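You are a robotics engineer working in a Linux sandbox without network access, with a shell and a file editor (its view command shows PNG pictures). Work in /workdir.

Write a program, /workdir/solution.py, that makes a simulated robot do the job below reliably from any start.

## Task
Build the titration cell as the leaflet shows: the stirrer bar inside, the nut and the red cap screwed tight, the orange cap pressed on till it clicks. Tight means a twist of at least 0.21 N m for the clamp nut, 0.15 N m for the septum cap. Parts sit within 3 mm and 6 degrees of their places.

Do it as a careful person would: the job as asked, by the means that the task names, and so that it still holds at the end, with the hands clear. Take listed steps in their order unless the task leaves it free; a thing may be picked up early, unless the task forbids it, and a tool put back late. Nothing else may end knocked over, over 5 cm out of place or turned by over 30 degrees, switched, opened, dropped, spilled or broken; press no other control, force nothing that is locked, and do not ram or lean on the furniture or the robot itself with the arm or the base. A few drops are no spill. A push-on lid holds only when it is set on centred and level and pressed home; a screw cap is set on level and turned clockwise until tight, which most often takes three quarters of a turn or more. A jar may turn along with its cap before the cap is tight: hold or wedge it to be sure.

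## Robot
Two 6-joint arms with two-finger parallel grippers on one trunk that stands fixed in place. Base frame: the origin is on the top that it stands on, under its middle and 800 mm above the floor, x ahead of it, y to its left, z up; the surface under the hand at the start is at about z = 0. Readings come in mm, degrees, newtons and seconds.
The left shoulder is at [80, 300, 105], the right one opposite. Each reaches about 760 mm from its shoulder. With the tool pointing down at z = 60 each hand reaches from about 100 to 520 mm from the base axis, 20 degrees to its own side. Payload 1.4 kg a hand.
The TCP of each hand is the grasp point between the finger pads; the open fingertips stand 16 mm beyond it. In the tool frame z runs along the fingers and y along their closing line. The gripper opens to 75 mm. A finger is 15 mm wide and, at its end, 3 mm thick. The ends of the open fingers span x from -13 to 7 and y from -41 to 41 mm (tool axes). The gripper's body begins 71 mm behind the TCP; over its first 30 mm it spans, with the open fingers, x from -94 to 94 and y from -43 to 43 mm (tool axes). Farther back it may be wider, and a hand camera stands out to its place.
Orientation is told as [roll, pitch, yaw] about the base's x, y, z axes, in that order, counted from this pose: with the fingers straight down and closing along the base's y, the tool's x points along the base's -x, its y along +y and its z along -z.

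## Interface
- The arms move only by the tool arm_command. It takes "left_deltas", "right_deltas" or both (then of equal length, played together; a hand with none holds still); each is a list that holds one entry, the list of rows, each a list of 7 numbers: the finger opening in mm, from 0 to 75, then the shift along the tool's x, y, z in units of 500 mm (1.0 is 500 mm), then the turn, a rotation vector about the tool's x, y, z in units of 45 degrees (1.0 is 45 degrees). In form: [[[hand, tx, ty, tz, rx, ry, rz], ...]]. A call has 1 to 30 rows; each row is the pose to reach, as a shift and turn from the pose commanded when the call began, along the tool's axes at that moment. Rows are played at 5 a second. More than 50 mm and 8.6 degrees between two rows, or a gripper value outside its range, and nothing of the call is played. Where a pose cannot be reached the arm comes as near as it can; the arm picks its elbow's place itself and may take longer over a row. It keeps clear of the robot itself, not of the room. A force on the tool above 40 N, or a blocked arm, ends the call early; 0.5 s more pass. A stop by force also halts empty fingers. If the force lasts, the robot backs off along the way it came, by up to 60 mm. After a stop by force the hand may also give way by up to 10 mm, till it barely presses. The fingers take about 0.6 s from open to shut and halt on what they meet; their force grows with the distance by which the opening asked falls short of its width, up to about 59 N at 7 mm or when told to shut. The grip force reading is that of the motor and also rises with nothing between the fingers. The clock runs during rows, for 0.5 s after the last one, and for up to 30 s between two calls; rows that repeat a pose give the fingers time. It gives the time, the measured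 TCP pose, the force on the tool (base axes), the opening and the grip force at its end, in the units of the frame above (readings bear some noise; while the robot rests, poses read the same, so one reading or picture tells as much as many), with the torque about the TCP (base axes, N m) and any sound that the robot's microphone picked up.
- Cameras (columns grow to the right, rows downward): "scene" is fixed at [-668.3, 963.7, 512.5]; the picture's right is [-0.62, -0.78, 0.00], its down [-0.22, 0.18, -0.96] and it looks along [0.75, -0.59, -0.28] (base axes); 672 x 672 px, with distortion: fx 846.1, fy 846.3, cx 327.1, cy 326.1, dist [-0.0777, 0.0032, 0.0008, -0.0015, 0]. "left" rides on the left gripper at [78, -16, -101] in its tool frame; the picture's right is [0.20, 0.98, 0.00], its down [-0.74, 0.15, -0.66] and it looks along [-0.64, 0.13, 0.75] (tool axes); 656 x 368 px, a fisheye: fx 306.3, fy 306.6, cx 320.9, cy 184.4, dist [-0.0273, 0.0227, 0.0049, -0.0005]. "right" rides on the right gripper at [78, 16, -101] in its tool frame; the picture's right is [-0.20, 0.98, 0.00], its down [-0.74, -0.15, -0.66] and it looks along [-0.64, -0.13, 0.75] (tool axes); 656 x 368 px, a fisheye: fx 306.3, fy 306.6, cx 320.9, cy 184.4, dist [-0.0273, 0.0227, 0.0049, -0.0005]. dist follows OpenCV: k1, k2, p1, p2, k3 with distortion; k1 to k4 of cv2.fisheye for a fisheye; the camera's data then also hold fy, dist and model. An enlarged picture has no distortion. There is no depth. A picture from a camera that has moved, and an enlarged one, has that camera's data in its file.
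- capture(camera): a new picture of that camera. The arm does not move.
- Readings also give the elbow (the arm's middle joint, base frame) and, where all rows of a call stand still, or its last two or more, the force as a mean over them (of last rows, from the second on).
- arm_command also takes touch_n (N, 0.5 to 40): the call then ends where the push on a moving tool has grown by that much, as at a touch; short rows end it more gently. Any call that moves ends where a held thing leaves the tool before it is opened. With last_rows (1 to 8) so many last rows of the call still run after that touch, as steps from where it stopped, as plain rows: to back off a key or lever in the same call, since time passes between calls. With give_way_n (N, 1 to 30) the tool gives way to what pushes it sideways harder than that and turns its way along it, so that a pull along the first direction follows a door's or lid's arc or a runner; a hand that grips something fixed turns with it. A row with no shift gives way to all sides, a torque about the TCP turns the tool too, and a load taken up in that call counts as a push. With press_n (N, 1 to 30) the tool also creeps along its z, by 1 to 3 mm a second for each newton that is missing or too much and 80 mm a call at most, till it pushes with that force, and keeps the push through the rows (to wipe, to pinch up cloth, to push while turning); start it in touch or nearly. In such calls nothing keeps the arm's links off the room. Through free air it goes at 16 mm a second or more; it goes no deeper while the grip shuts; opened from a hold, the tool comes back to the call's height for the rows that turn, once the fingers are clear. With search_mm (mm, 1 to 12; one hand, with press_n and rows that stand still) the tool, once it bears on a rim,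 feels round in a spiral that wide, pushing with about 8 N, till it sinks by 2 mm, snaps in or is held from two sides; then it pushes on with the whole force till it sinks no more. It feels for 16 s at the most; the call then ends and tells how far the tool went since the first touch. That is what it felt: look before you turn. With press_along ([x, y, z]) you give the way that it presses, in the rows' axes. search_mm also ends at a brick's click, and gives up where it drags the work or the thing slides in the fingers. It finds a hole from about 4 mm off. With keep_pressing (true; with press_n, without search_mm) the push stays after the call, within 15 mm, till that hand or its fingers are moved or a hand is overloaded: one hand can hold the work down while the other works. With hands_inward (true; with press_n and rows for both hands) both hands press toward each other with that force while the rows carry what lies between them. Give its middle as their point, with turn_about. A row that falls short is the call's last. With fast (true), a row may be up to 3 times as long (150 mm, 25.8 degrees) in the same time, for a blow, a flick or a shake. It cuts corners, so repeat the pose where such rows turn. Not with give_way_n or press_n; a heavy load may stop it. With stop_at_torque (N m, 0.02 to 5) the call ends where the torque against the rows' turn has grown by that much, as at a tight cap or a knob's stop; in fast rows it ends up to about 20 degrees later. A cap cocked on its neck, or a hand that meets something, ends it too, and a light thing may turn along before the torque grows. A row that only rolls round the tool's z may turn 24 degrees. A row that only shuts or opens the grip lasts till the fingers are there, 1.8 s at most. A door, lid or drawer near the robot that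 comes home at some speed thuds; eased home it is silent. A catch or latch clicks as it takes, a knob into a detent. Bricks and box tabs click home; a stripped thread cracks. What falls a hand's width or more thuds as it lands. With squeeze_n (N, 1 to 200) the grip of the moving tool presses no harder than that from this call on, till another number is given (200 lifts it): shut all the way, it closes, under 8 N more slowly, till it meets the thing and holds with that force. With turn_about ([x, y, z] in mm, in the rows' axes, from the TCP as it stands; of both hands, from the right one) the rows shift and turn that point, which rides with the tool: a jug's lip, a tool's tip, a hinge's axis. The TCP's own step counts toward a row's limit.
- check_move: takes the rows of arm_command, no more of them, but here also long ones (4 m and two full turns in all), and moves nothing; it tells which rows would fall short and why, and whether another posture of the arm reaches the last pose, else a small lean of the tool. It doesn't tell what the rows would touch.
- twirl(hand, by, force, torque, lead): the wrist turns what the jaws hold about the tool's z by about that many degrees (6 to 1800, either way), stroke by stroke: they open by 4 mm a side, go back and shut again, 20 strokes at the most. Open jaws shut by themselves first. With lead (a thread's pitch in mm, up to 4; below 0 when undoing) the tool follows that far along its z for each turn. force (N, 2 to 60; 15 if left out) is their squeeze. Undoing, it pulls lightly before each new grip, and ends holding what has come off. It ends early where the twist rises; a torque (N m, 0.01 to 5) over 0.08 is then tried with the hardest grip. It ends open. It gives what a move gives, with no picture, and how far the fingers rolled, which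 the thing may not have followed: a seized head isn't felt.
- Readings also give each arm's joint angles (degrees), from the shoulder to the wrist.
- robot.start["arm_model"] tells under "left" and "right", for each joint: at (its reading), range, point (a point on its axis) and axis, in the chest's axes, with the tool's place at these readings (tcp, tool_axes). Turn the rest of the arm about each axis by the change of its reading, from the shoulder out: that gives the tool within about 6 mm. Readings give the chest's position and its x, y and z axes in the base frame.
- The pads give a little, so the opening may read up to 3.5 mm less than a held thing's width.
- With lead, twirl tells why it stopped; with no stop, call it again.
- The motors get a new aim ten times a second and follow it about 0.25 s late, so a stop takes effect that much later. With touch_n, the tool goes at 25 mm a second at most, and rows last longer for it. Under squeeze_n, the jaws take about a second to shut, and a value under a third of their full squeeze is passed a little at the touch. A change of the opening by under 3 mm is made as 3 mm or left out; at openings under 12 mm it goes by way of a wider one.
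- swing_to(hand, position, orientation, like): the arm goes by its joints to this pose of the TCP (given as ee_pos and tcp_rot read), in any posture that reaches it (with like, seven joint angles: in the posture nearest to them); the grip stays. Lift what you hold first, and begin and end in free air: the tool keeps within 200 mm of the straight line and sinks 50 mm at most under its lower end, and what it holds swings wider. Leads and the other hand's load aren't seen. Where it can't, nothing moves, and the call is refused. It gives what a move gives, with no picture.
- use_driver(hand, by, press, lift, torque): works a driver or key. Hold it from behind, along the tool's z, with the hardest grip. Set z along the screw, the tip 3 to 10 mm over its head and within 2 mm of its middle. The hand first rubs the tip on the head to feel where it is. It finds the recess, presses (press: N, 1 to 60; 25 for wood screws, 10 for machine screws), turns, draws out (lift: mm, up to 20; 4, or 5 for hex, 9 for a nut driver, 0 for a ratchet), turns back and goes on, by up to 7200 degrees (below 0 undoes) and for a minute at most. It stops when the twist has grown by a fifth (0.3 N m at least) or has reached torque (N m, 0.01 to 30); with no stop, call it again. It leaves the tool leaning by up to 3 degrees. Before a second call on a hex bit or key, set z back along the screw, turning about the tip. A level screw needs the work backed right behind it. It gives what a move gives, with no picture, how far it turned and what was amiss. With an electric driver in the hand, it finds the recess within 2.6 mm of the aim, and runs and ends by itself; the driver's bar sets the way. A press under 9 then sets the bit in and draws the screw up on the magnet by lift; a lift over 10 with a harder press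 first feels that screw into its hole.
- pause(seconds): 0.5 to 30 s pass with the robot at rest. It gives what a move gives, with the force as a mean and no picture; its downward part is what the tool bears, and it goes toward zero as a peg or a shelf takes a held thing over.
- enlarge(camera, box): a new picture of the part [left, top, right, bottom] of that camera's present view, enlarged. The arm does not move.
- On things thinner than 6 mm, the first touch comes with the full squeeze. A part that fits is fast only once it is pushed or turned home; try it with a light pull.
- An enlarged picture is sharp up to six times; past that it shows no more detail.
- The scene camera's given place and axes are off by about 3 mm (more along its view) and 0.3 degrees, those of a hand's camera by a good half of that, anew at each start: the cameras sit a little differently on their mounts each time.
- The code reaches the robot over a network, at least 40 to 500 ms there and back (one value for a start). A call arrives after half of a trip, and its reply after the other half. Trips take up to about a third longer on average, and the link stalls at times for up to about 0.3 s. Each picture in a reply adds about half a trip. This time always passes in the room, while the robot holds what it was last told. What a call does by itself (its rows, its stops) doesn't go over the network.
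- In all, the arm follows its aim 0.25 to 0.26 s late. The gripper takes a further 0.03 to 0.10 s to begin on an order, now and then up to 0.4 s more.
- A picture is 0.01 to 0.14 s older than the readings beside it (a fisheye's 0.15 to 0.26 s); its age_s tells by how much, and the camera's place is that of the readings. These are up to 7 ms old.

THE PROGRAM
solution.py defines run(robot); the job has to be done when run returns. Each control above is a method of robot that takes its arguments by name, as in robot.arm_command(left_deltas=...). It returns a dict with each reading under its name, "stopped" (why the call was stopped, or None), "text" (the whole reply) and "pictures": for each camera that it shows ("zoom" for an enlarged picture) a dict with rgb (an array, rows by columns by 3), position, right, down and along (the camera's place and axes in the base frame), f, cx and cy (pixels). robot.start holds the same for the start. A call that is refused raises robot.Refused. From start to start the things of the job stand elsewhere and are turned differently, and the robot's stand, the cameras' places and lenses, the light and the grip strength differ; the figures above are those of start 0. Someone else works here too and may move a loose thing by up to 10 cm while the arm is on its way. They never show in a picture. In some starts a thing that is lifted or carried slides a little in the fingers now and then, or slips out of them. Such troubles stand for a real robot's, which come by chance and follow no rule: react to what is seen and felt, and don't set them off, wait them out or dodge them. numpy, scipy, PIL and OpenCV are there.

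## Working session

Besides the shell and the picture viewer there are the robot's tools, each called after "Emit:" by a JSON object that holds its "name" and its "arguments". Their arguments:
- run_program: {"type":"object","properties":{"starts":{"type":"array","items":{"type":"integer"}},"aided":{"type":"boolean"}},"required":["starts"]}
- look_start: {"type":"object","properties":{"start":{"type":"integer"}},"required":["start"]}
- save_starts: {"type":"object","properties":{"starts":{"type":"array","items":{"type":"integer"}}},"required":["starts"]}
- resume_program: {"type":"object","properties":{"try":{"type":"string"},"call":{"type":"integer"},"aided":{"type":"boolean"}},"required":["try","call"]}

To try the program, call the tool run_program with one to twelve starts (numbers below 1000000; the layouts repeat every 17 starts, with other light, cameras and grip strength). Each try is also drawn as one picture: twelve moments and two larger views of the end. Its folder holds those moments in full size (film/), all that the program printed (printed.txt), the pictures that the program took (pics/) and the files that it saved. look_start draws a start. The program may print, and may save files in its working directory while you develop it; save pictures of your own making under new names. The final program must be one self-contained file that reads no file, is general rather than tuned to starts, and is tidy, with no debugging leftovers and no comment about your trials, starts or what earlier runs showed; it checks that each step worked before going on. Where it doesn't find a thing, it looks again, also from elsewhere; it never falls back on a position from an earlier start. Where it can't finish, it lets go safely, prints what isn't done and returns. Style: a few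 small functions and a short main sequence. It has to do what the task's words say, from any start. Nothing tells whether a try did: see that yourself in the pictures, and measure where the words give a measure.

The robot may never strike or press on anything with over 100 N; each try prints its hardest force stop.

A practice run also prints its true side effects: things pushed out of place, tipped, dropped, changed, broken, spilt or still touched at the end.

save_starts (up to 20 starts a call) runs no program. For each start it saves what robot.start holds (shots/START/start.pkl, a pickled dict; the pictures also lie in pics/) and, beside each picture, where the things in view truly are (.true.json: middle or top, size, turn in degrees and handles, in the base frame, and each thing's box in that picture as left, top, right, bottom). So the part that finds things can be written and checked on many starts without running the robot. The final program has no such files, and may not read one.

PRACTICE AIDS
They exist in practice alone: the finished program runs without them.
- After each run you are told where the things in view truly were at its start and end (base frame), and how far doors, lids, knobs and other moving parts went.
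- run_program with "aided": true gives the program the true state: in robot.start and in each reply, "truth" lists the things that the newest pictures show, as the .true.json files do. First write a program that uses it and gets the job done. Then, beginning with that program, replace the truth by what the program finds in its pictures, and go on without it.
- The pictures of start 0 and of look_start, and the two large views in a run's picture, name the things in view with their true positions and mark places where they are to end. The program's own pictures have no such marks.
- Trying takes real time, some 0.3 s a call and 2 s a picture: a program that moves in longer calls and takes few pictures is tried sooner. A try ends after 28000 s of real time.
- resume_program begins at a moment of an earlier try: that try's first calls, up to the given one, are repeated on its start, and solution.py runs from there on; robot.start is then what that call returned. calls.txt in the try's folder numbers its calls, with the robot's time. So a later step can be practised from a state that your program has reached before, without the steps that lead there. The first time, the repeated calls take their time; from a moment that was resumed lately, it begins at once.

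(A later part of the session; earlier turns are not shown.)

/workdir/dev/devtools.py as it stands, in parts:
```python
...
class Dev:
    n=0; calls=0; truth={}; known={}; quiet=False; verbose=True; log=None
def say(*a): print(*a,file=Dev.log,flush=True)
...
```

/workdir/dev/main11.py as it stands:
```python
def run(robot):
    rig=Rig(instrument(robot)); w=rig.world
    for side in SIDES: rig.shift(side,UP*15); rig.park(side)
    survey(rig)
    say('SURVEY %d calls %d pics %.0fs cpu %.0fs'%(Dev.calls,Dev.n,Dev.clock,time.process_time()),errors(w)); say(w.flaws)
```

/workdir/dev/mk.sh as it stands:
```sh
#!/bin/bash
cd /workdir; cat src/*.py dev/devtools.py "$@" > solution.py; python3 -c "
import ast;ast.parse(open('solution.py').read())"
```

Emit:
{"name": "run_program", "arguments": {"starts": [121,122,123,124,128,129,132,134], "aided": true}}

```text
start 121: the program crashed; ended at 17 s after 6 calls; force stops 0; side effects: none; picture: runs/016_start121/film.png
truly, at the start (base frame, mm): titration stand middle [340.0, 150.0, 67.0], turned -90.0 degrees; cell lid middle [287.0, 553.0, 24.0], turned -121.0 degrees; stirrer bar middle [447.0, 149.0, 15.0], turned -32.0 degrees; septum middle [434.0, -2.0, 8.0], turned 132.0 degrees; yellow stopper middle [453.0, -150.0, 16.0], turned -166.0 degrees; blue indicator electrode middle [381.0, -110.0, 65.0], turned -91.0 degrees; green generator electrode middle [129.0, -179.0, 49.0], turned -71.0 degrees; drying tube middle [380.0, -166.0, 69.0], turned -91.0 degrees; clamp nut middle [222.0, 217.0, 9.0], turned -77.0 degrees; septum cap middle [263.0, 299.0, 11.0], turned -78.0 degrees; drying tube cap middle [375.0, 41.0, 8.0], turned -56.0 degrees; electrode holder middle [381.0, -110.0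, 25.0], turned -91.0 degrees; leaflet middle [563.0, 464.0, 133.0], turned -85.0 degrees; stopper holder middle [260.0, -90.0, 11.0], turned -90.0 degrees
truly, at the end (base frame, mm): titration stand middle [340.0, 150.0, 67.0], turned -90.0 degrees; cell lid middle [287.0, 553.0, 24.0], turned -121.0 degrees; stirrer bar middle [447.0, 149.0, 15.0], turned -32.0 degrees; septum middle [434.0, -2.0, 8.0], turned 132.0 degrees; yellow stopper middle [453.0, -150.0, 16.0], turned -166.0 degrees; blue indicator electrode middle [381.0, -110.0, 65.0], turned -91.0 degrees; green generator electrode middle [129.0, -179.0, 49.0], turned -71.0 degrees; drying tube middle [380.0, -166.0, 69.0], turned -91.0 degrees; clamp nut middle [222.0, 217.0, 9.0], turned -77.0 degrees; septum cap middle [263.0, 299.0, 11.0], turned -78.0 degrees; drying tube cap middle [375.0, 41.0, 8.0], turned -56.0 degrees; leaflet middle [563.0, 464.0, 133.0], turned -85.0 degrees; stopper holder middle [260.0, -90.0, 11.0], turned -90.0 degrees; electrode holder middle [381.0, -110.0, 25.0], turned -91.0 degrees
Traceback (most recent call last):
  File "solution.py", line 1496, in run
    survey(rig)
    ~~~~~~^^^^^
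  File "solution.py", line 1228, in survey
    scan(rig, side, ANCHORS)
    ~~~~^^^^^^^^^^^^^^^^^^^^
  File "solution.py", line 1175, in scan
    world, view = rig.world, rig.picture(side)
                             ~~~~~~~~~~~^^^^^^
  File "solution.py", line 1445, in picture
    v=pic(self,side,points); Dev.n+=1; v.id=Dev.n; v.im=v.rgb[:,:,::-1].copy()
  File "solution.py", line 1039, in picture
    picture = self.robot.capture(camera=side)["pictures"][side]
              ~~~~~~~~~~~~~~~~~~^^^^^^^^^^^^^
  File "solution.py", line 1436, in f
    Dev.truth={LONG.get(t['name'],t['name']):t for t in r.get('truth',[])}; Dev.known.update(Dev.truth); Dev.clock=r['clock']
                                                                                                                   ~^^^^^^^^^
KeyError: 'clock'

start 122: the program crashed; ended at 17 s after 6 calls; force stops 0; side effects: none; picture: runs/016_start122/film.png
truly, at the start (base frame, mm): titration stand middle [413.0, -133.0, 67.0], turned 46.0 degrees; cell lid middle [164.0, -134.0, 24.0], turned 110.0 degrees; stirrer bar middle [174.0, -418.0, 15.0], turned -109.0 degrees; septum middle [170.0, -309.0, 8.0], turned 16.0 degrees; yellow stopper middle [262.0, -258.0, 16.0], turned 120.0 degrees; blue indicator electrode middle [355.0, -371.0, 65.0], turned -105.0 degrees; green generator electrode middle [362.0, 50.0, 49.0], turned 25.0 degrees; drying tube middle [340.0, -425.0, 69.0], turned -105.0 degrees; clamp nut middle [-1.0, 147.0, 9.0], turned -30.0 degrees; septum cap middle [296.0, 45.0, 11.0], turned -119.0 degrees; drying tube cap middle [265.0, 229.0, 8.0], turned 47.0 degrees; leaflet middle [516.0, 239.0, 133.0], turned -88.0 degrees; electrode holder middle [355.0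, -371.0, 25.0], turned -105.0 degrees; stopper holder middle [210.0, -340.0, 11.0], turned -90.0 degrees
truly, at the end (base frame, mm): titration stand middle [413.0, -133.0, 67.0], turned 46.0 degrees; cell lid middle [164.0, -134.0, 24.0], turned 110.0 degrees; stirrer bar middle [174.0, -418.0, 15.0], turned -109.0 degrees; septum middle [170.0, -309.0, 8.0], turned 16.0 degrees; blue indicator electrode middle [355.0, -371.0, 65.0], turned -105.0 degrees; green generator electrode middle [362.0, 50.0, 49.0], turned 25.0 degrees; drying tube middle [340.0, -425.0, 69.0], turned -105.0 degrees; clamp nut middle [-1.0, 147.0, 9.0], turned -30.0 degrees; septum cap middle [296.0, 45.0, 11.0], turned -119.0 degrees; drying tube cap middle [265.0, 229.0, 8.0], turned 47.0 degrees; leaflet middle [516.0, 239.0, 133.0], turned -88.0 degrees; stopper holder middle [210.0, -340.0, 11.0], turned -90.0 degrees; electrode holder middle [355.0, -371.0, 25.0], turned -105.0 degrees
Traceback (most recent call last):
  File "solution.py", line 1496, in run
    survey(rig)
    ~~~~~~^^^^^
  File "solution.py", line 1228, in survey
    scan(rig, side, ANCHORS)
    ~~~~^^^^^^^^^^^^^^^^^^^^
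  File "solution.py", line 1175, in scan
    world, view = rig.world, rig.picture(side)
                             ~~~~~~~~~~~^^^^^^
  File "solution.py", line 1445, in picture
    v=pic(self,side,points); Dev.n+=1; v.id=Dev.n; v.im=v.rgb[:,:,::-1].copy()
  File "solution.py", line 1039, in picture
    picture = self.robot.capture(camera=side)["pictures"][side]
              ~~~~~~~~~~~~~~~~~~^^^^^^^^^^^^^
  File "solution.py", line 1436, in f
    Dev.truth={LONG.get(t['name'],t['name']):t for t in r.get('truth',[])}; Dev.known.update(Dev.truth); Dev.clock=r['clock']
                                                                                                                   ~^^^^^^^^^
KeyError: 'clock'

start 123: the program crashed; ended at 16 s after 6 calls; force stops 0; side effects: none; picture: runs/016_start123/film.png
truly, at the start (base frame, mm): titration stand middle [304.0, 15.0, 67.0], turned 10.0 degrees; cell lid middle [376.0, 271.0, 24.0], turned -25.0 degrees; septum middle [301.0, -192.0, 8.0], turned 99.0 degrees; yellow stopper middle [188.0, -255.0, 9.0], turned 95.0 degrees; blue indicator electrode middle [367.0, -204.0, 65.0], turned -83.0 degrees; green generator electrode middle [507.0, -133.0, 49.0], turned 115.0 degrees; drying tube middle [374.0, -260.0, 69.0], turned -83.0 degrees; clamp nut middle [183.0, 175.0, 9.0], turned -96.0 degrees; septum cap middle [299.0, 152.0, 11.0], turned -164.0 degrees; drying tube cap middle [128.0, -45.0, 8.0], turned 93.0 degrees; electrode holder middle [367.0, -204.0, 25.0], turned -83.0 degrees; leaflet middle [578.0, 368.0, 133.0], turned -91.0 degrees; stopper holder middle [250.0, -188.0, 11.0], turned -82.0 degrees
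truly, at the end (base frame, mm): titration stand middle [304.0, 15.0, 67.0], turned 10.0 degrees; cell lid middle [376.0, 271.0, 24.0], turned -25.0 degrees; septum middle [301.0, -192.0, 8.0], turned 99.0 degrees; yellow stopper middle [188.0, -255.0, 9.0], turned 95.0 degrees; blue indicator electrode middle [367.0, -204.0, 65.0], turned -83.0 degrees; green generator electrode middle [507.0, -133.0, 49.0], turned 115.0 degrees; drying tube middle [374.0, -260.0, 69.0], turned -83.0 degrees; clamp nut middle [183.0, 175.0, 9.0], turned -96.0 degrees; septum cap middle [299.0, 152.0, 11.0], turned -164.0 degrees; drying tube cap middle [128.0, -45.0, 8.0], turned 93.0 degrees; leaflet middle [578.0, 368.0, 133.0], turned -91.0 degrees; stopper holder middle [250.0, -188.0, 11.0], turned -82.0 degrees; electrode holder middle [367.0, -204.0, 25.0], turned -83.0 degrees
Traceback (most recent call last):
  File "solution.py", line 1496, in run
    survey(rig)
    ~~~~~~^^^^^
  File "solution.py", line 1228, in survey
    scan(rig, side, ANCHORS)
    ~~~~^^^^^^^^^^^^^^^^^^^^
  File "solution.py", line 1175, in scan
    world, view = rig.world, rig.picture(side)
                             ~~~~~~~~~~~^^^^^^
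  File "solution.py", line 1445, in picture
    v=pic(self,side,points); Dev.n+=1; v.id=Dev.n; v.im=v.rgb[:,:,::-1].copy()
  File "solution.py", line 1039, in picture
    picture = self.robot.capture(camera=side)["pictures"][side]
              ~~~~~~~~~~~~~~~~~~^^^^^^^^^^^^^
  File "solution.py", line 1436, in f
    Dev.truth={LONG.get(t['name'],t['name']):t for t in r.get('truth',[])}; Dev.known.update(Dev.truth); Dev.clock=r['clock']
                                                                                                                   ~^^^^^^^^^
KeyError: 'clock'

start 124: the program crashed; ended at 18 s after 6 calls; force stops 0; side effects: none; picture: runs/016_start124/film.png
truly, at the start (base frame, mm): titration stand middle [316.0, -57.0, 67.0], turned -81.0 degrees; cell lid middle [263.0, 214.0, 24.0], turned 179.0 degrees; stirrer bar middle [110.0, -176.0, 15.0], turned 9.0 degrees; septum middle [160.0, -476.0, 8.0], turned -97.0 degrees; yellow stopper middle [129.0, -137.0, 16.0], turned 117.0 degrees; blue indicator electrode middle [396.0, -325.0, 65.0], turned -109.0 degrees; green generator electrode middle [214.0, -213.0, 49.0], turned -78.0 degrees; drying tube middle [425.0, -371.0, 69.0], turned -57.0 degrees; clamp nut middle [63.0, -120.0, 9.0], turned 79.0 degrees; septum cap middle [260.0, 59.0, 11.0], turned 35.0 degrees; drying tube cap middle [152.0, 205.0, 8.0], turned -19.0 degrees; electrode holder middle [395.0, -324.0, 25.0], turned -57.0 degrees; stopper holder middle [210.0, -340.0, 11.0], turned -90.0 degrees; leaflet middle [532.0, 97.0, 133.0], turned -90.0 degrees
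truly, at the end (base frame, mm): titration stand middle [316.0, -57.0, 67.0], turned -81.0 degrees; cell lid middle [263.0, 214.0, 24.0], turned 179.0 degrees; stirrer bar middle [110.0, -176.0, 15.0], turned 9.0 degrees; septum middle [160.0, -476.0, 8.0], turned -97.0 degrees; yellow stopper middle [129.0, -137.0, 16.0], turned 117.0 degrees; blue indicator electrode middle [394.0, -324.0, 65.0], turned -110.0 degrees; green generator electrode middle [214.0, -213.0, 49.0], turned -78.0 degrees; drying tube middle [425.0, -371.0, 69.0], turned -57.0 degrees; clamp nut middle [63.0, -120.0, 9.0], turned 79.0 degrees; drying tube cap middle [152.0, 205.0, 8.0], turned -19.0 degrees; stopper holder middle [210.0, -340.0, 11.0], turned -90.0 degrees; electrode holder middle [395.0, -324.0, 25.0], turned -57.0 degrees; leaflet middle [532.0, 97.0, 133.0], turned -90.0 degrees
Traceback (most recent call last):
  File "solution.py", line 1496, in run
    survey(rig)
    ~~~~~~^^^^^
  File "solution.py", line 1228, in survey
    scan(rig, side, ANCHORS)
    ~~~~^^^^^^^^^^^^^^^^^^^^
  File "solution.py", line 1175, in scan
    world, view = rig.world, rig.picture(side)
                             ~~~~~~~~~~~^^^^^^
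  File "solution.py", line 1445, in picture
    v=pic(self,side,points); Dev.n+=1; v.id=Dev.n; v.im=v.rgb[:,:,::-1].copy()
  File "solution.py", line 1039, in picture
    picture = self.robot.capture(camera=side)["pictures"][side]
              ~~~~~~~~~~~~~~~~~~^^^^^^^^^^^^^
  File "solution.py", line 1436, in f
    Dev.truth={LONG.get(t['name'],t['name']):t for t in r.get('truth',[])}; Dev.known.update(Dev.truth); Dev.clock=r['clock']
                                                                                                                   ~^^^^^^^^^
KeyError: 'clock'

start 128: the program crashed; ended at 17 s after 6 calls; force stops 0; side effects: none; picture: runs/016_start128/film.png
truly, at the start (base frame, mm): titration stand middle [340.0, -150.0, 67.0], turned -90.0 degrees; cell lid middle [113.0, -129.0, 24.0], turned -155.0 degrees; stirrer bar middle [343.0, -246.0, 15.0], turned 35.0 degrees; septum middle [297.0, -313.0, 8.0], turned -13.0 degrees; yellow stopper middle [377.0, -460.0, 16.0], turned 8.0 degrees; blue indicator electrode middle [474.0, -285.0, 65.0], turned -99.0 degrees; green generator electrode middle [467.0, -153.0, 49.0], turned -96.0 degrees; drying tube middle [465.0, -341.0, 69.0], turned -99.0 degrees; clamp nut middle [568.0, -96.0, 9.0], turned -27.0 degrees; septum cap middle [329.0, 254.0, 11.0], turned -113.0 degrees; drying tube cap middle [197.0, -341.0, 8.0], turned -161.0 degrees; electrode holder middle [473.0, -285.0, 25.0], turned -99.0 degrees; stopper holder middle [260.0, -390.0, 11.0], turned -90.0 degrees; leaflet middle [582.0, 167.0, 133.0], turned -89.0 degrees
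truly, at the end (base frame, mm): titration stand middle [340.0, -150.0, 67.0], turned -90.0 degrees; cell lid middle [113.0, -129.0, 24.0], turned -155.0 degrees; stirrer bar middle [343.0, -246.0, 15.0], turned 35.0 degrees; septum middle [297.0, -313.0, 8.0], turned -13.0 degrees; yellow stopper middle [377.0, -460.0, 16.0], turned 8.0 degrees; blue indicator electrode middle [474.0, -285.0, 65.0], turned -99.0 degrees; green generator electrode middle [467.0, -153.0, 49.0], turned -96.0 degrees; drying tube middle [465.0, -341.0, 69.0], turned -99.0 degrees; clamp nut middle [568.0, -96.0, 9.0], turned -27.0 degrees; septum cap middle [329.0, 254.0, 11.0], turned -113.0 degrees; drying tube cap middle [197.0, -341.0, 8.0], turned -161.0 degrees; stopper holder middle [260.0, -390.0, 11.0], turned -90.0 degrees; leaflet middle [582.0, 167.0, 133.0], turned -89.0 degrees; electrode holder middle [473.0, -285.0, 25.0], turned -99.0 degrees
Traceback (most recent call last):
  File "solution.py", line 1496, in run
    survey(rig)
    ~~~~~~^^^^^
  File "solution.py", line 1228, in survey
    scan(rig, side, ANCHORS)
    ~~~~^^^^^^^^^^^^^^^^^^^^
  File "solution.py", line 1175, in scan
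    world, view = rig.world, rig.picture(side)
                             ~~~~~~~~~~~^^^^^^
  File "solution.py", line 1445, in picture
    v=pic(self,side,points); Dev.n+=1; v.id=Dev.n; v.im=v.rgb[:,:,::-1].copy()
  File "solution.py", line 1039, in picture
    picture = self.robot.capture(camera=side)["pictures"][side]
              ~~~~~~~~~~~~~~~~~~^^^^^^^^^^^^^
  File "solution.py", line 1436, in f
    Dev.truth={LONG.get(t['name'],t['name']):t for t in r.get('truth',[])}; Dev.known.update(Dev.truth); Dev.clock=r['clock']
                                                                                                                   ~^^^^^^^^^
KeyError: 'clock'

start 129: the program crashed; ended at 17 s after 6 calls; force stops 0; side effects: none; picture: runs/016_start129/film.png
truly, at the start (base frame, mm): titration stand middle [373.0, -35.0, 67.0], turned -29.0 degrees; cell lid middle [241.0, 205.0, 24.0], turned -33.0 degrees; stirrer bar middle [102.0, 103.0, 15.0], turned -40.0 degrees; septum middle [149.0, -310.0, 8.0], turned -60.0 degrees; yellow stopper middle [193.0, -70.0, 16.0], turned 118.0 degrees; blue indicator electrode middle [318.0, -258.0, 65.0], turned -104.0 degrees; green generator electrode middle [142.0, 71.0, 49.0], turned 34.0 degrees; drying tube middle [304.0, -312.0, 69.0], turned -104.0 degrees; clamp nut middle [232.0, 34.0, 9.0], turned 162.0 degrees; septum cap middle [276.0, 374.0, 11.0], turned 14.0 degrees; drying tube cap middle [234.0, 90.0, 8.0], turned -132.0 degrees; electrode holder middle [318.0, -258.0, 25.0], turned -104.0 degrees; leaflet middle [533.0, 329.0, 133.0], turned -90.0 degrees; stopper holder middle [210.0, -240.0, 11.0], turned -90.0 degrees
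truly, at the end (base frame, mm): titration stand middle [373.0, -35.0, 67.0], turned -29.0 degrees; cell lid middle [241.0, 205.0, 24.0], turned -33.0 degrees; stirrer bar middle [102.0, 103.0, 15.0], turned -40.0 degrees; septum middle [149.0, -310.0, 8.0], turned -60.0 degrees; yellow stopper middle [193.0, -70.0, 16.0], turned 118.0 degrees; blue indicator electrode middle [318.0, -258.0, 65.0], turned -104.0 degrees; green generator electrode middle [142.0, 71.0, 49.0], turned 34.0 degrees; drying tube middle [304.0, -312.0, 69.0], turned -104.0 degrees; clamp nut middle [232.0, 34.0, 9.0], turned 162.0 degrees; septum cap middle [276.0, 374.0, 11.0], turned 14.0 degrees; drying tube cap middle [234.0, 90.0, 8.0], turned -132.0 degrees; leaflet middle [533.0, 329.0, 133.0], turned -90.0 degrees; electrode holder middle [318.0, -258.0, 25.0], turned -104.0 degrees; stopper holder middle [210.0, -240.0, 11.0], turned -90.0 degrees
Traceback (most recent call last):
  File "solution.py", line 1496, in run
    survey(rig)
    ~~~~~~^^^^^
  File "solution.py", line 1228, in survey
    scan(rig, side, ANCHORS)
    ~~~~^^^^^^^^^^^^^^^^^^^^
  File "solution.py", line 1175, in scan
    world, view = rig.world, rig.picture(side)
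                             ~~~~~~~~~~~^^^^^^
  File "solution.py", line 1445, in picture
    v=pic(self,side,points); Dev.n+=1; v.id=Dev.n; v.im=v.rgb[:,:,::-1].copy()
  File "solution.py", line 1039, in picture
    picture = self.robot.capture(camera=side)["pictures"][side]
              ~~~~~~~~~~~~~~~~~~^^^^^^^^^^^^^
  File "solution.py", line 1436, in f
    Dev.truth={LONG.get(t['name'],t['name']):t for t in r.get('truth',[])}; Dev.known.update(Dev.truth); Dev.clock=r['clock']
                                                                                                                   ~^^^^^^^^^
KeyError: 'clock'

start 132: the program crashed; ended at 13 s after 6 calls; force stops 0; side effects: none; picture: runs/016_start132/film.png
truly, at the start (base frame, mm): titration stand middle [327.0, -81.0, 67.0], turned -19.0 degrees; cell lid middle [152.0, 135.0, 24.0], turned 50.0 degrees; stirrer bar middle [296.0, -345.0, 15.0], turned -105.0 degrees; septum middle [299.0, -290.0, 8.0], turned 36.0 degrees; yellow stopper middle [517.0, -480.0, 16.0], turned 116.0 degrees; blue indicator electrode middle [468.0, -358.0, 65.0], turned -67.0 degrees; green generator electrode middle [123.0, -171.0, 49.0], turned -58.0 degrees; drying tube middle [490.0, -409.0, 69.0], turned -67.0 degrees; clamp nut middle [392.0, 67.0, 9.0], turned 37.0 degrees; septum cap middle [289.0, 51.0, 11.0], turned -93.0 degrees; drying tube cap middle [355.0, -285.0, 8.0], turned -78.0 degrees; stopper holder middle [260.0, -390.0, 11.0], turned -90.0 degrees; leaflet middle [569.0, 121.0, 133.0], turned -90.0 degrees; electrode holder middle [468.0, -358.0, 25.0], turned -67.0 degrees
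truly, at the end (base frame, mm): titration stand middle [327.0, -81.0, 67.0], turned -19.0 degrees; cell lid middle [152.0, 135.0, 24.0], turned 50.0 degrees; stirrer bar middle [296.0, -345.0, 15.0], turned -105.0 degrees; septum middle [299.0, -290.0, 8.0], turned 36.0 degrees; yellow stopper middle [517.0, -480.0, 16.0], turned 116.0 degrees; blue indicator electrode middle [468.0, -358.0, 65.0], turned -67.0 degrees; green generator electrode middle [123.0, -171.0, 49.0], turned -58.0 degrees; drying tube middle [490.0, -409.0, 69.0], turned -67.0 degrees; clamp nut middle [392.0, 67.0, 9.0], turned 37.0 degrees; septum cap middle [289.0, 51.0, 11.0], turned -93.0 degrees; drying tube cap middle [355.0, -285.0, 8.0], turned -78.0 degrees; stopper holder middle [260.0, -390.0, 11.0], turned -90.0 degrees; electrode holder middle [468.0, -358.0, 25.0], turned -67.0 degrees; leaflet middle [569.0, 121.0, 133.0], turned -90.0 degrees
Traceback (most recent call last):
  File "solution.py", line 1496, in run
    survey(rig)
    ~~~~~~^^^^^
  File "solution.py", line 1228, in survey
    scan(rig, side, ANCHORS)
    ~~~~^^^^^^^^^^^^^^^^^^^^
  File "solution.py", line 1175, in scan
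    world, view = rig.world, rig.picture(side)
                             ~~~~~~~~~~~^^^^^^
  File "solution.py", line 1445, in picture
    v=pic(self,side,points); Dev.n+=1; v.id=Dev.n; v.im=v.rgb[:,:,::-1].copy()
  File "solution.py", line 1039, in picture
    picture = self.robot.capture(camera=side)["pictures"][side]
              ~~~~~~~~~~~~~~~~~~^^^^^^^^^^^^^
  File "solution.py", line 1436, in f
    Dev.truth={LONG.get(t['name'],t['name']):t for t in r.get('truth',[])}; Dev.known.update(Dev.truth); Dev.clock=r['clock']
                                                                                                                   ~^^^^^^^^^
KeyError: 'clock'

start 134: the program crashed; ended at 16 s after 6 calls; force stops 0; side effects: none; picture: runs/016_start134/film.png
truly, at the start (base frame, mm): titration stand middle [233.0, -198.0, 67.0], turned -84.0 degrees; cell lid middle [197.0, -12.0, 24.0], turned -51.0 degrees; stirrer bar middle [319.0, -327.0, 15.0], turned -105.0 degrees; septum middle [469.0, -361.0, 8.0], turned -158.0 degrees; yellow stopper middle [200.0, -496.0, 16.0], turned 152.0 degrees; blue indicator electrode middle [436.0, -254.0, 65.0], turned -107.0 degrees; green generator electrode middle [440.0, -115.0, 49.0], turned -29.0 degrees; drying tube middle [419.0, -307.0, 69.0], turned -107.0 degrees; clamp nut middle [253.0, 121.0, 9.0], turned 35.0 degrees; septum cap middle [379.0, 189.0, 11.0], turned -142.0 degrees; drying tube cap middle [78.0, 95.0, 8.0], turned 159.0 degrees; electrode holder middle [436.0, -254.0, 25.0], turned -107.0 degrees; leaflet middle [516.0, 176.0, 133.0], turned -88.0 degrees; stopper holder middle [260.0, -390.0, 11.0], turned -90.0 degrees
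truly, at the end (base frame, mm): titration stand middle [233.0, -198.0, 67.0], turned -84.0 degrees; cell lid middle [197.0, -12.0, 24.0], turned -51.0 degrees; stirrer bar middle [319.0, -327.0, 15.0], turned -105.0 degrees; septum middle [469.0, -361.0, 8.0], turned -158.0 degrees; yellow stopper middle [200.0, -496.0, 16.0], turned 152.0 degrees; blue indicator electrode middle [436.0, -254.0, 65.0], turned -107.0 degrees; green generator electrode middle [440.0, -115.0, 49.0], turned -29.0 degrees; drying tube middle [419.0, -307.0, 69.0], turned -107.0 degrees; septum cap middle [379.0, 189.0, 11.0], turned -142.0 degrees; stopper holder middle [260.0, -390.0, 11.0], turned -90.0 degrees; leaflet middle [516.0, 176.0, 133.0], turned -88.0 degrees; electrode holder middle [436.0, -254.0, 25.0], turned -107.0 degrees
Traceback (most recent call last):
  File "solution.py", line 1496, in run
    survey(rig)
    ~~~~~~^^^^^
  File "solution.py", line 1228, in survey
    scan(rig, side, ANCHORS)
    ~~~~^^^^^^^^^^^^^^^^^^^^
  File "solution.py", line 1175, in scan
    world, view = rig.world, rig.picture(side)
                             ~~~~~~~~~~~^^^^^^
  File "solution.py", line 1445, in picture
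    v=pic(self,side,points); Dev.n+=1; v.id=Dev.n; v.im=v.rgb[:,:,::-1].copy()
  File "solution.py", line 1039, in picture
    picture = self.robot.capture(camera=side)["pictures"][side]
              ~~~~~~~~~~~~~~~~~~^^^^^^^^^^^^^
  File "solution.py", line 1436, in f
    Dev.truth={LONG.get(t['name'],t['name']):t for t in r.get('truth',[])}; Dev.known.update(Dev.truth); Dev.clock=r['clock']
                                                                                                                   ~^^^^^^^^^
KeyError: 'clock'
```

```bash
cd /workdir && sed -i "s/Dev.clock=r\['clock'\]/Dev.clock=r.get('clock',Dev.clock)/; s/n=0; calls=0;/n=0; clock=0; calls=0;/" dev/devtools.py && dev/mk.sh dev/main11.py; rm -rf runs/016_*
```

```text
(no output)
```

Emit:
{"name": "run_program", "arguments": {"starts": [121,123], "aided": true}}

```text
start 121: the program ran to its end; ended at 226 s after 116 calls; force stops 0; side effects: none; picture: runs/017_start121/film.png
truly, at the start (base frame, mm): titration stand middle [340.0, 150.0, 67.0], turned -90.0 degrees; cell lid middle [287.0, 553.0, 24.0], turned -121.0 degrees; stirrer bar middle [447.0, 149.0, 15.0], turned -32.0 degrees; septum middle [434.0, -2.0, 8.0], turned 132.0 degrees; yellow stopper middle [453.0, -150.0, 16.0], turned -166.0 degrees; blue indicator electrode middle [381.0, -110.0, 65.0], turned -91.0 degrees; green generator electrode middle [129.0, -179.0, 49.0], turned -71.0 degrees; drying tube middle [380.0, -166.0, 69.0], turned -91.0 degrees; clamp nut middle [222.0, 217.0, 9.0], turned -77.0 degrees; septum cap middle [263.0, 299.0, 11.0], turned -78.0 degrees; drying tube cap middle [375.0, 41.0, 8.0], turned -56.0 degrees; electrode holder middle [381.0, -110.0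, 25.0], turned -91.0 degrees; leaflet middle [563.0, 464.0, 133.0], turned -85.0 degrees; stopper holder middle [260.0, -90.0, 11.0], turned -90.0 degrees
truly, at the end (base frame, mm): titration stand middle [340.0, 150.0, 67.0], turned -90.0 degrees; cell lid middle [287.0, 553.0, 24.0], turned -121.0 degrees; septum middle [434.0, -2.0, 8.0], turned 132.0 degrees; yellow stopper middle [453.0, -150.0, 16.0], turned -166.0 degrees; blue indicator electrode middle [381.0, -110.0, 65.0], turned -91.0 degrees; green generator electrode middle [129.0, -179.0, 49.0], turned -71.0 degrees; drying tube middle [380.0, -166.0, 69.0], turned -91.0 degrees; clamp nut middle [222.0, 217.0, 9.0], turned -77.0 degrees; septum cap middle [263.0, 299.0, 11.0], turned -78.0 degrees; drying tube cap middle [375.0, 41.0, 8.0], turned -56.0 degrees; leaflet middle [563.0, 464.0, 133.0], turned -85.0 degrees; stopper holder middle [260.0, -90.0, 11.0], turned -90.0 degrees; electrode holder middle [381.0, -110.0, 25.0], turned -91.0 degrees

start 123: the program ran to its end; ended at 454 s after 267 calls; force stops 0; side effects: none; picture: runs/017_start123/film.png
truly, at the start (base frame, mm): titration stand middle [304.0, 15.0, 67.0], turned 10.0 degrees; cell lid middle [376.0, 271.0, 24.0], turned -25.0 degrees; septum middle [301.0, -192.0, 8.0], turned 99.0 degrees; yellow stopper middle [188.0, -255.0, 9.0], turned 95.0 degrees; blue indicator electrode middle [367.0, -204.0, 65.0], turned -83.0 degrees; green generator electrode middle [507.0, -133.0, 49.0], turned 115.0 degrees; drying tube middle [374.0, -260.0, 69.0], turned -83.0 degrees; clamp nut middle [183.0, 175.0, 9.0], turned -96.0 degrees; septum cap middle [299.0, 152.0, 11.0], turned -164.0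 degrees; drying tube cap middle [128.0, -45.0, 8.0], turned 93.0 degrees; electrode holder middle [367.0, -204.0, 25.0], turned -83.0 degrees; leaflet middle [578.0, 368.0, 133.0], turned -91.0 degrees; stopper holder middle [250.0, -188.0, 11.0], turned -82.0 degrees
truly, at the end (base frame, mm): titration stand middle [304.0, 15.0, 67.0], turned 10.0 degrees; cell lid middle [376.0, 271.0, 24.0], turned -25.0 degrees; stirrer bar middle [194.0, -146.0, 15.0], turned -71.0 degrees; septum middle [301.0, -192.0, 8.0], turned 99.0 degrees; yellow stopper middle [188.0, -255.0, 9.0], turned 95.0 degrees; blue indicator electrode middle [367.0, -204.0, 65.0], turned -83.0 degrees; green generator electrode middle [507.0, -133.0, 49.0], turned 115.0 degrees; drying tube middle [374.0, -260.0, 69.0], turned -83.0 degrees; clamp nut middle [183.0, 175.0, 9.0], turned -96.0 degrees; septum cap middle [299.0, 152.0, 11.0], turned -164.0 degrees; drying tube cap middle [128.0, -45.0, 8.0], turned 93.0 degrees; electrode holder middle [367.0, -204.0, 25.0], turned -83.0 degrees; stopper holder middle [250.0, -188.0, 11.0], turned -82.0 degrees; leaflet middle [578.0, 368.0, 133.0], turned -91.0 degrees
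```

```bash
cd /workdir; for r in runs/017_*; do echo $r; grep -E '^  i|SURVEY' $r/log.txt | sed -E 's/ +/ /g' | cut -c1-220; done
```

```text
runs/017_start121
 i2 lid FOUND [292. 562. 10.] 0.80 0.80 1.00 up 1 true off 10 1.0s
 i3 stand no [659. 354. 21.] - true off 379 0.8s
 i4 stand no [570. 487. 21.] - true off 409 0.8s
 i6 stand no [ 23. 458. 21.] - true off 442 0.5s
 i7 stand no [349. 74. 21.] 0.48 0.48 0.90 up 1 true off 20 0.6s
 i9 stand no [422. 15. 21.] - true off 159 0.7s
 i10 stand no [ 68. 443. 21.] - true off 400 0.4s
 i12 stand FOUND [349. 118. 21.] 0.68 0.68 1.00 up 1 true off 9 0.8s
 i16 electrode holder no [398. -51. 25.] - true off 62 0.3s
 i17 stopper holder no [409. -59. 10.] - true off 152 0.2s
 i19 electrode holder FOUND [ 381. -104. 25.] 0.69 0.79 1.00 up 1 true off 14 0.4s
 i20 stopper holder FOUND [262. -82. 10.] 0.91 0.96 0.77 up 1 true off 8 0.3s
 i29 red cap FOUND [270. 306. 10.] 0.65 0.94 1.00 up 1 true off 11 0.4s
 i30 green electrode no [146. 253. 85.] - true off 432 0.4s
 i31 drying tube no [215. 674. 70.] - true off 856 0.4s
 i32 stirrer bar no [-58. 518. 21.] 0.35 0.35 1.00 up 0 true off 650 0.4s
 i33 stirrer bar no [252. 298. 21.] - true off 245 0.3s
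 i34 septum no [-68. 528. 11.] - true off 730 0.4s
 i35 septum no [250. 302. 11.] - true off 355 0.4s
 i37 clamp nut FOUND [233. 212. 11.] 0.65 0.78 1.00 up 1 true off 13 0.5s
 i38 green electrode no [-20. 531. 85.] 0.43 -0.99 0.52 up 0 true off 792 0.4s
 i39 green electrode no [37. 71. 85.] 0.36 -1.00 0.64 up -0 true off 220 0.5s
 i40 drying tube no [344. 34. 70.] - true off 203 0.6s
 i41 drying tube no [ 622. -192. 70.] - true off 244 0.4s
 i42 orange cap FOUND [379. 32. 8.] 0.91 0.90 1.00 up 1 true off 12 0.6s
 i43 stirrer bar no [104. 200. 21.] - true off 347 0.3s
 i44 stirrer bar no [ 50. 202. 21.] 0.36 0.36 1.00 up 0 true off 393 0.4s
 i45 septum no [102. 204. 11.] - true off 391 0.3s
 i46 septum FOUND [424. -10. 11.] 0.79 0.79 1.00 up 1 true off 12 0.3s
 i48 yellow stopper no [ 454. -174. 23.] 0.44 -0.28 1.00 up 1 true off 15 0.4s
 i49 blue electrode FOUND [ 373. -119. 99.] 0.66 0.63 0.71 up 1 true off 13 0.4s
 i50 green electrode no [-80. -7. 85.] 0.38 -1.00 0.94 up -0 true off 301 0.4s
 i51 drying tube no [ 392. -187. 70.] 0.63 0.24 0.86 up 1 true off 14 0.7s
 i52 drying tube no [599. -98. 70.] - true off 230 0.4s
 i53 stirrer bar no [100. 194. 21.] - true off 350 0.3s
 i54 stirrer bar no [ 222. -116. 21.] 0.40 0.40 0.92 up 0 true off 346 0.3s
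 i56 yellow stopper no [220. 228. 23.] - true off 444 0.4s
 i57 drying tube no [620. -75. 70.] - true off 257 0.4s
 i58 drying tube no [631. 193. 70.] 0.38 -0.07 0.99 up 0 true off 469 0.5s
 i59 stirrer bar FOUND [458. 140. 21.] 0.85 0.85 1.00 up 1 true off 9 0.3s
 i61 yellow stopper no [218. 234. 23.] - true off 450 0.4s
 i62 drying tube no [228. 269. 70.] - true off 460 0.5s
 i63 drying tube no [620. 73. 70.] - true off 338 0.4s
 i65 drying tube no [ 604. -616. 70.] - true off 502 0.4s
 i66 drying tube no [ 606. -252. 70.] - true off 242 0.5s
 i68 green electrode FOUND [ 128. -178. 85.] 0.65 0.89 1.00 up 1 true off 3 0.4s
 i69 drying tube no [601. 211. 70.] - true off 437 0.5s
 i70 drying tube no [ 399. -169. 70.] 0.56 0.50 0.30 up 1 true off 3 0.5s
 i72 drying tube no [597. -88. 70.] - true off 230 0.4s
 i73 drying tube no [ 592. -125. 70.] - true off 216 0.4s
 i75 yellow stopper FOUND [ 460. -154. 23.] 0.80 0.95 1.00 up 1 true off 8 0.6s
 i76 drying tube FOUND [ 387. -167. 70.] 0.55 0.71 0.86 up 1 true off 7 0.6s
SURVEY 116 calls 76 pics 226s cpu 40s sta:9 BAD:lid[16. 2. -0.]/2 BAD:electrode holder[ 1. -12. 0.]/1 sto:9 BAD:leaflet[20. -9. 0.]/4 sti:9 BAD:clamp nut[11. -3. -0.]/0 BAD:septum[ 4. -10. -0.]/0 BAD:red cap[ 8. 4. -0.]/
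runs/017_start123
 i2 lid no [541. 483. 10.] - true off 268 0.8s
 i3 lid no [654. 313. 10.] - true off 281 0.9s
 i4 stand no [555. 473. 21.] - true off 522 0.9s
 i5 stand no [-80. 576. 21.] - true off 680 0.4s
 i7 lid no [ 10. 460. 10.] - true off 412 0.5s
 i8 lid no [304. 42. 10.] - true off 240 0.9s
 i9 stand no [ 9. 458. 21.] - true off 532 0.5s
 i10 stand no [363. 44. 21.] - true off 66 0.8s
 i12 lid no [ 44. 449. 10.] - true off 376 0.7s
 i13 lid no [292. -14. 10.] - true off 297 0.9s
 i14 stand FOUND [319. -15. 21.] 0.69 0.69 0.87 up 1 true off 8 0.7s
 i17 lid no [ 67. -37. 10.] - true off 436 1.0s
 i18 lid no [530. -25. 10.] - true off 334 1.1s
 i20 lid no [-80. 178. 10.] - true off 465 0.6s
 i21 lid no [428. 404. 10.] - true off 142 1.1s
 i23 lid no [ 462. -466. 10.] - true off 742 0.9s
 i24 lid no [ 67. -522. 10.] - true off 851 0.8s
 i26 lid no [ 22. -466. 10.] - true off 817 0.6s
 i27 lid no [484. -14. 10.] - true off 305 1.1s
 i30 lid no [507. -3. 10.] - true off 303 1.1s
 i31 lid no [ -80. -387. 10.] - true off 800 0.6s
 i34 lid no [22. -3. 10.] - true off 448 0.9s
 i35 lid no [ 473. -217. 10.] - true off 498 1.1s
 i37 lid no [ -80. -183. 10.] - true off 644 0.6s
 i38 lid no [ 417. -398. 10.] - true off 670 1.0s
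 i40 lid no [541. 505. 10.] - true off 286 0.9s
 i41 lid no [654. 325. 10.] - true off 283 1.0s
 i43 lid no [ -1. 460. 10.] - true off 422 0.6s
 i44 lid no [473. 54. 10.] - true off 238 1.3s
 i46 lid no [ 44. 449. 10.] - true off 376 0.8s
 i47 lid no [484. 42. 10.] - true off 253 1.1s
 i48 electrode holder FOUND [ 381. -157. 25.] 0.80 0.82 0.54 up 1 true off 6 0.4s
 i49 stopper holder no [ 262. -113. 10.] 0.38 -0.65 0.39 up 1 true off 48 0.3s
 i51 lid no [ 67. -48. 10.] - true off 444 0.9s
 i52 lid no [530. -25. 10.] - true off 334 1.1s
 i53 stopper holder no [ 223. -105. 10.] 0.35 -0.75 0.45 up 1 true off 116 0.3s
 i55 lid no [-80. 167. 10.] - true off 468 0.6s
 i56 lid no [417. 415. 10.] - true off 149 1.1s
 i58 lid no [ 450. -477. 10.] - true off 752 1.0s
 i59 lid no [ 78. -454. 10.] - true off 784 1.0s
 i61 lid no [ 22. -466. 10.] - true off 817 0.6s
 i62 lid no [484. -25. 10.] - true off 316 1.2s
 i63 stopper holder FOUND [ 262. -214. 10.] 0.83 0.97 1.00 up 1 true off 6 0.4s
 i65 lid no [496. 9. 10.] - true off 288 1.1s
 i66 lid no [ 55. -454. 10.] - true off 793 0.8s
 i68 lid no [33. -3. 10.] - true off 439 0.8s
 i69 lid no [ 484. -217. 10.] - true off 500 1.1s
 i71 lid no [ -80. -183. 10.] - true off 644 0.6s
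 i72 lid no [ 405. -398. 10.] - true off 669 1.0s
 i74 green electrode no [131. 258. 85.] - true off 543 0.4s
 i75 drying tube no [344. 310. 70.] - true off 571 0.6s
 i76 stirrer bar no [ 96. 390. 21.] - true off 545 0.4s
 i77 stirrer bar no [474. 576. 21.] 0.45 0.45 0.69 up -0 true off 781 0.3s
 i78 septum no [ 90. 396. 11.] - true off 625 0.4s
 i79 septum no [464. 340. 11.] - true off 556 0.3s
 i81 clamp nut FOUND [186. 181. 11.] 0.64 0.84 1.00 up 1 true off 8 0.5s
 i82 red cap FOUND [304. 159. 10.] 0.67 0.92 1.00 up 1 true off 7 0.5s
 i83 blue electrode no [315. 236. 99.] 0.35 -0.53 0.95 up -0 true off 472 0.4s
 i84 blue electrode no [-45. 492. 99.] 0.46 -0.98 0.29 up 0 true off 914 0.4s
 i85 green electrode FOUND [ 533. -129. 85.] 0.72 0.97 1.00 up 1 true off 10 0.6s
 i86 drying tube no [ 79. 370. 70.] - true off 696 0.4s
 i87 drying tube no [295. 241. 70.] - true off 507 0.5s
 i88 stirrer bar no [ 42. 200. 21.] - true off 378 0.3s
 i89 stirrer bar no [388. 170. 21.] - true off 371 0.3s
 i90 septum no [444. 198. 11.] - true off 415 0.4s
 i91 septum no [ 38. 204. 11.] - true off 475 0.4s
 i93 drying tube no [130. -35. 70.] 0.44 0.07 1.00 up 1 true off 334 0.6s
 i94 drying tube no [595. 140. 70.] - true off 456 0.4s
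 i95 orange cap FOUND [135. -46. 8.] 0.89 0.76 1.00 up 1 true off 6 0.4s
 i96 stirrer bar no [ 38. 198. 21.] - true off 378 0.3s
 i97 stirrer bar no [336. 116. 21.] - true off 298 0.3s
 i98 septum no [344. 120. 11.] - true off 315 0.3s
 i99 septum no [ 36. 202. 11.] - true off 475 0.3s
 i101 yellow stopper no [402. 262. 23.] 0.47 0.66 0.50 up 1 true off 567 0.4s
 i102 yellow stopper no [372. 258. 23.] - true off 545 0.4s
 i103 drying tube no [364. 269. 70.] - true off 529 0.6s
 i104 drying tube no [314. 278. 70.] - true off 541 0.5s
 i105 stirrer bar no [112. 296. 21.] 0.43 0.43 1.00 up -0 true off 451 0.3s
 i106 stirrer bar no [416. 254. 21.] - true off 457 0.3s
 i107 septum no [106. 296. 11.] 0.37 0.37 1.00 up -0 true off 523 0.3s
 i108 septum no [220. 82. 11.] - true off 286 0.4s
 i110 yellow stopper no [400. 270. 23.] 0.47 0.62 1.00 up 1 true off 570 0.4s
 i111 blue electrode no [340. 328. 99.] - true off 532 0.3s
 i112 drying tube no [383. 298. 70.] - true off 559 0.5s
 i113 drying tube no [348. 349. 70.] - true off 610 0.5s
 i114 stirrer bar no [112. 362. 21.] 0.39 0.39 1.00 up -0 true off 507 0.3s
 i115 stirrer bar no [-66. 118. 21.] - true off 371 0.3s
 i116 septum no [466. 280. 11.] - true off 500 0.3s
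 i117 septum no [108. 360. 11.] - true off 585 0.3s
 i119 drying tube no [ 624. -616. 70.] - true off 435 0.4s
 i120 drying tube no [ 615. -282. 70.] - true off 242 0.4s
 i121 stirrer bar no [ 114. -306. 21.] 0.43 0.43 1.00 up 0 true off 186 0.3s
 i122 stirrer bar no [ 56. -388. 21.] - true off 279 0.3s
 i123 septum no [ 110. -308. 11.] - true off 223 0.3s
 i124 septum no [ 516. -658. 11.] - true off 513 0.3s
 i126 yellow stopper no [ 188. -248. 23.] 0.81 -0.18 1.00 up 0 true off 9 0.6s
 i127 drying tube no [ 187. -222. 70.] - true off 191 0.5s
 i128 drying tube no [ 86. -374. 70.] - true off 310 0.4s
 i129 stirrer bar no [236. -28. 21.] - true off 125 0.3s
 i130 stirrer bar no [ 474. -232. 21.] - true off 293 0.3s
 i131 septum no [ 482. -236. 11.] - true off 186 0.3s
 i132 septum no [238. -28. 11.] 0.40 0.40 0.44 up -0 true off 172 0.4s
 i134 yellow stopper no [ 186. -244. 23.] 0.80 0.01 1.00 up -0 true off 9 0.5s
 i135 drying tube no [ 176. -213. 70.] - true off 204 0.5s
 i136 drying tube no [590. 149. 70.] - true off 462 0.4s
 i137 stirrer bar no [ 98. -196. 21.] - true off 108 0.3s
 i138 stirrer bar no [276. 136. 21.] - true off 294 0.3s
 i139 septum no [ 344. -108. 11.] - true off 94 0.4s
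 i140 septum no [ 98. -202. 11.] 0.38 0.38 1.00 up 0 true off 190 0.3s
 i142 yellow stopper no [ 194. -264. 23.] 0.72 0.07 1.00 up 0 true off 11 0.5s
 i143 blue electrode FOUND [ 378. -208. 99.] 0.71 0.75 0.71 up 1 true off 12 0.5s
 i144 drying tube no [ 210. -277. 70.] - true off 165 0.5s
 i145 drying tube no [ 390. -259. 70.] 0.54 0.15 0.86 up 1 true off 13 0.5s
 i146 stirrer bar no [ 334. -152. 21.] - true off 140 0.3s
 i147 stirrer bar no [ 312. -196. 21.] - true off 128 0.4s
 i148 septum no [ 334. -148. 11.] - true off 55 0.4s
 i149 septum FOUND [ 312. -192. 11.] 0.77 0.77 1.00 up 1 true off 10 0.4s
 i151 yellow stopper no [ 188. -272. 23.] 0.67 -0.38 1.00 up 0 true off 10 0.5s
 i152 drying tube no [ 201. -298. 70.] - true off 177 0.6s
 i153 drying tube FOUND [ 385. -261. 70.] 0.56 0.66 0.86 up 1 true off 10 0.6s
 i154 stirrer bar no [ 104. -350. 21.] 0.44 0.44 1.00 up 0 true off 219 0.4s
 i155 stirrer bar no [ 206. -268. 21.] 0.44 0.44 1.00 up 0 true off 110 0.3s
 i157 lid no [259. 370. 10.] - true off 153 1.0s
 i158 lid no [518. 110. 10.] - true off 215 0.9s
 i159 yellow stopper no [418. 266. 23.] 0.37 0.31 1.00 up 1 true off 569 0.5s
 i160 stirrer bar no [326. 144. 21.] 0.43 0.43 0.69 up -0 true off 301 0.4s
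 i161 stirrer bar no [206. 144. 21.] - true off 290 0.3s
 i163 lid no [ 236. -680. 10.] - true off 961 1.1s
 i164 lid no [ 530. -375. 10.] - true off 664 1.0s
 i165 yellow stopper no [ 424. -136. 23.] - true off 264 0.3s
 i166 stirrer bar no [ 44. -450. 21.] 0.40 0.40 1.00 up 0 true off 342 0.4s
 i167 stirrer bar no [ 256. -492. 21.] 0.51 0.51 0.31 up -0 true off 386 0.3s
 i169 lid no [-80. 189. 10.] - true off 463 0.8s
 i170 stirrer bar no [-80. 268. 21.] 0.48 0.48 1.00 up -0 true off 501 0.3s
 i171 stirrer bar no [-16. 152. 21.] - true off 365 0.3s
 i173 lid no [ 89. -172. 10.] - true off 528 1.2s
 i174 lid no [22. 9. 10.] - true off 441 1.0s
 i175 yellow stopper no [158. 140. 23.] 0.44 0.38 0.67 up 0 true off 446 0.6s
 i176 stirrer bar no [ 80. -126. 21.] 0.37 0.37 1.00 up -0 true off 113 0.4s
 i177 stirrer bar no [286. 184. 21.] 0.40 0.40 1.00 up -0 true off 396 0.4s
 i179 lid no [507. 54. 10.] - true off 254 1.3s
 i180 lid no [507. -37. 10.] - true off 334 1.0s
 i181 stirrer bar no [ 336. -116. 21.] 0.54 0.54 0.69 up -0 true off 137 0.4s
 i182 stirrer bar no [ 624. -286. 21.] 0.41 0.41 1.00 up 1 true off 416 0.4s
 i184 lid FOUND [394. 257. 10.] 0.80 0.80 1.00 up 1 true off 11 1.2s
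 i185 yellow stopper no [198. 170. 23.] 0.38 0.52 0.27 up -0 true off 430 0.4s
 i186 stirrer bar no [ 436. -102. 21.] 0.44 0.44 1.00 up 1 true off 278 0.4s
 i187 stirrer bar no [414. 352. 21.] - true off 544 0.4s
 i189 yellow stopper no [200. 188. 23.] 0.45 0.59 0.67 up 0 true off 456 0.5s
 i190 stirrer bar no [312. 128. 21.] 0.54 0.54 0.46 up 0 true off 310 0.4s
 i191 stirrer bar no [-22. 466. 21.] 0.59 0.59 0.38 up 1 true off 649 0.3s
 i193 yellow stopper FOUND [ 174. -242. 23.] 0.81 0.82 1.00 up -0 true off 12 0.4s
 i194 stirrer bar no [402. 168. 21.] 0.43 0.43 0.62 up -0 true off 412 0.3s
 i195 stirrer bar no [ 90. 220. 21.] - true off 380 0.3s
 i197 stirrer bar no [ 574. -174. 21.] 0.55 0.55 0.23 up -0 true off 413 0.3s
 i198 stirrer bar FOUND [ 200. -150. 21.] 0.75 0.75 1.00 up 1 true off 15 0.3s
SURVEY 267 calls 198 pics 453s cpu 120s sta:6 lid:8 ele:5 sto:6 lea:2 BAD:stirrer bar[ 8. -8. -0.]/0 cla:5 sep:8 red:6 BAD:yellow stopper[ 7. -13. -1.]/0 blu:9 gre:7 dry:8 ora:5
```

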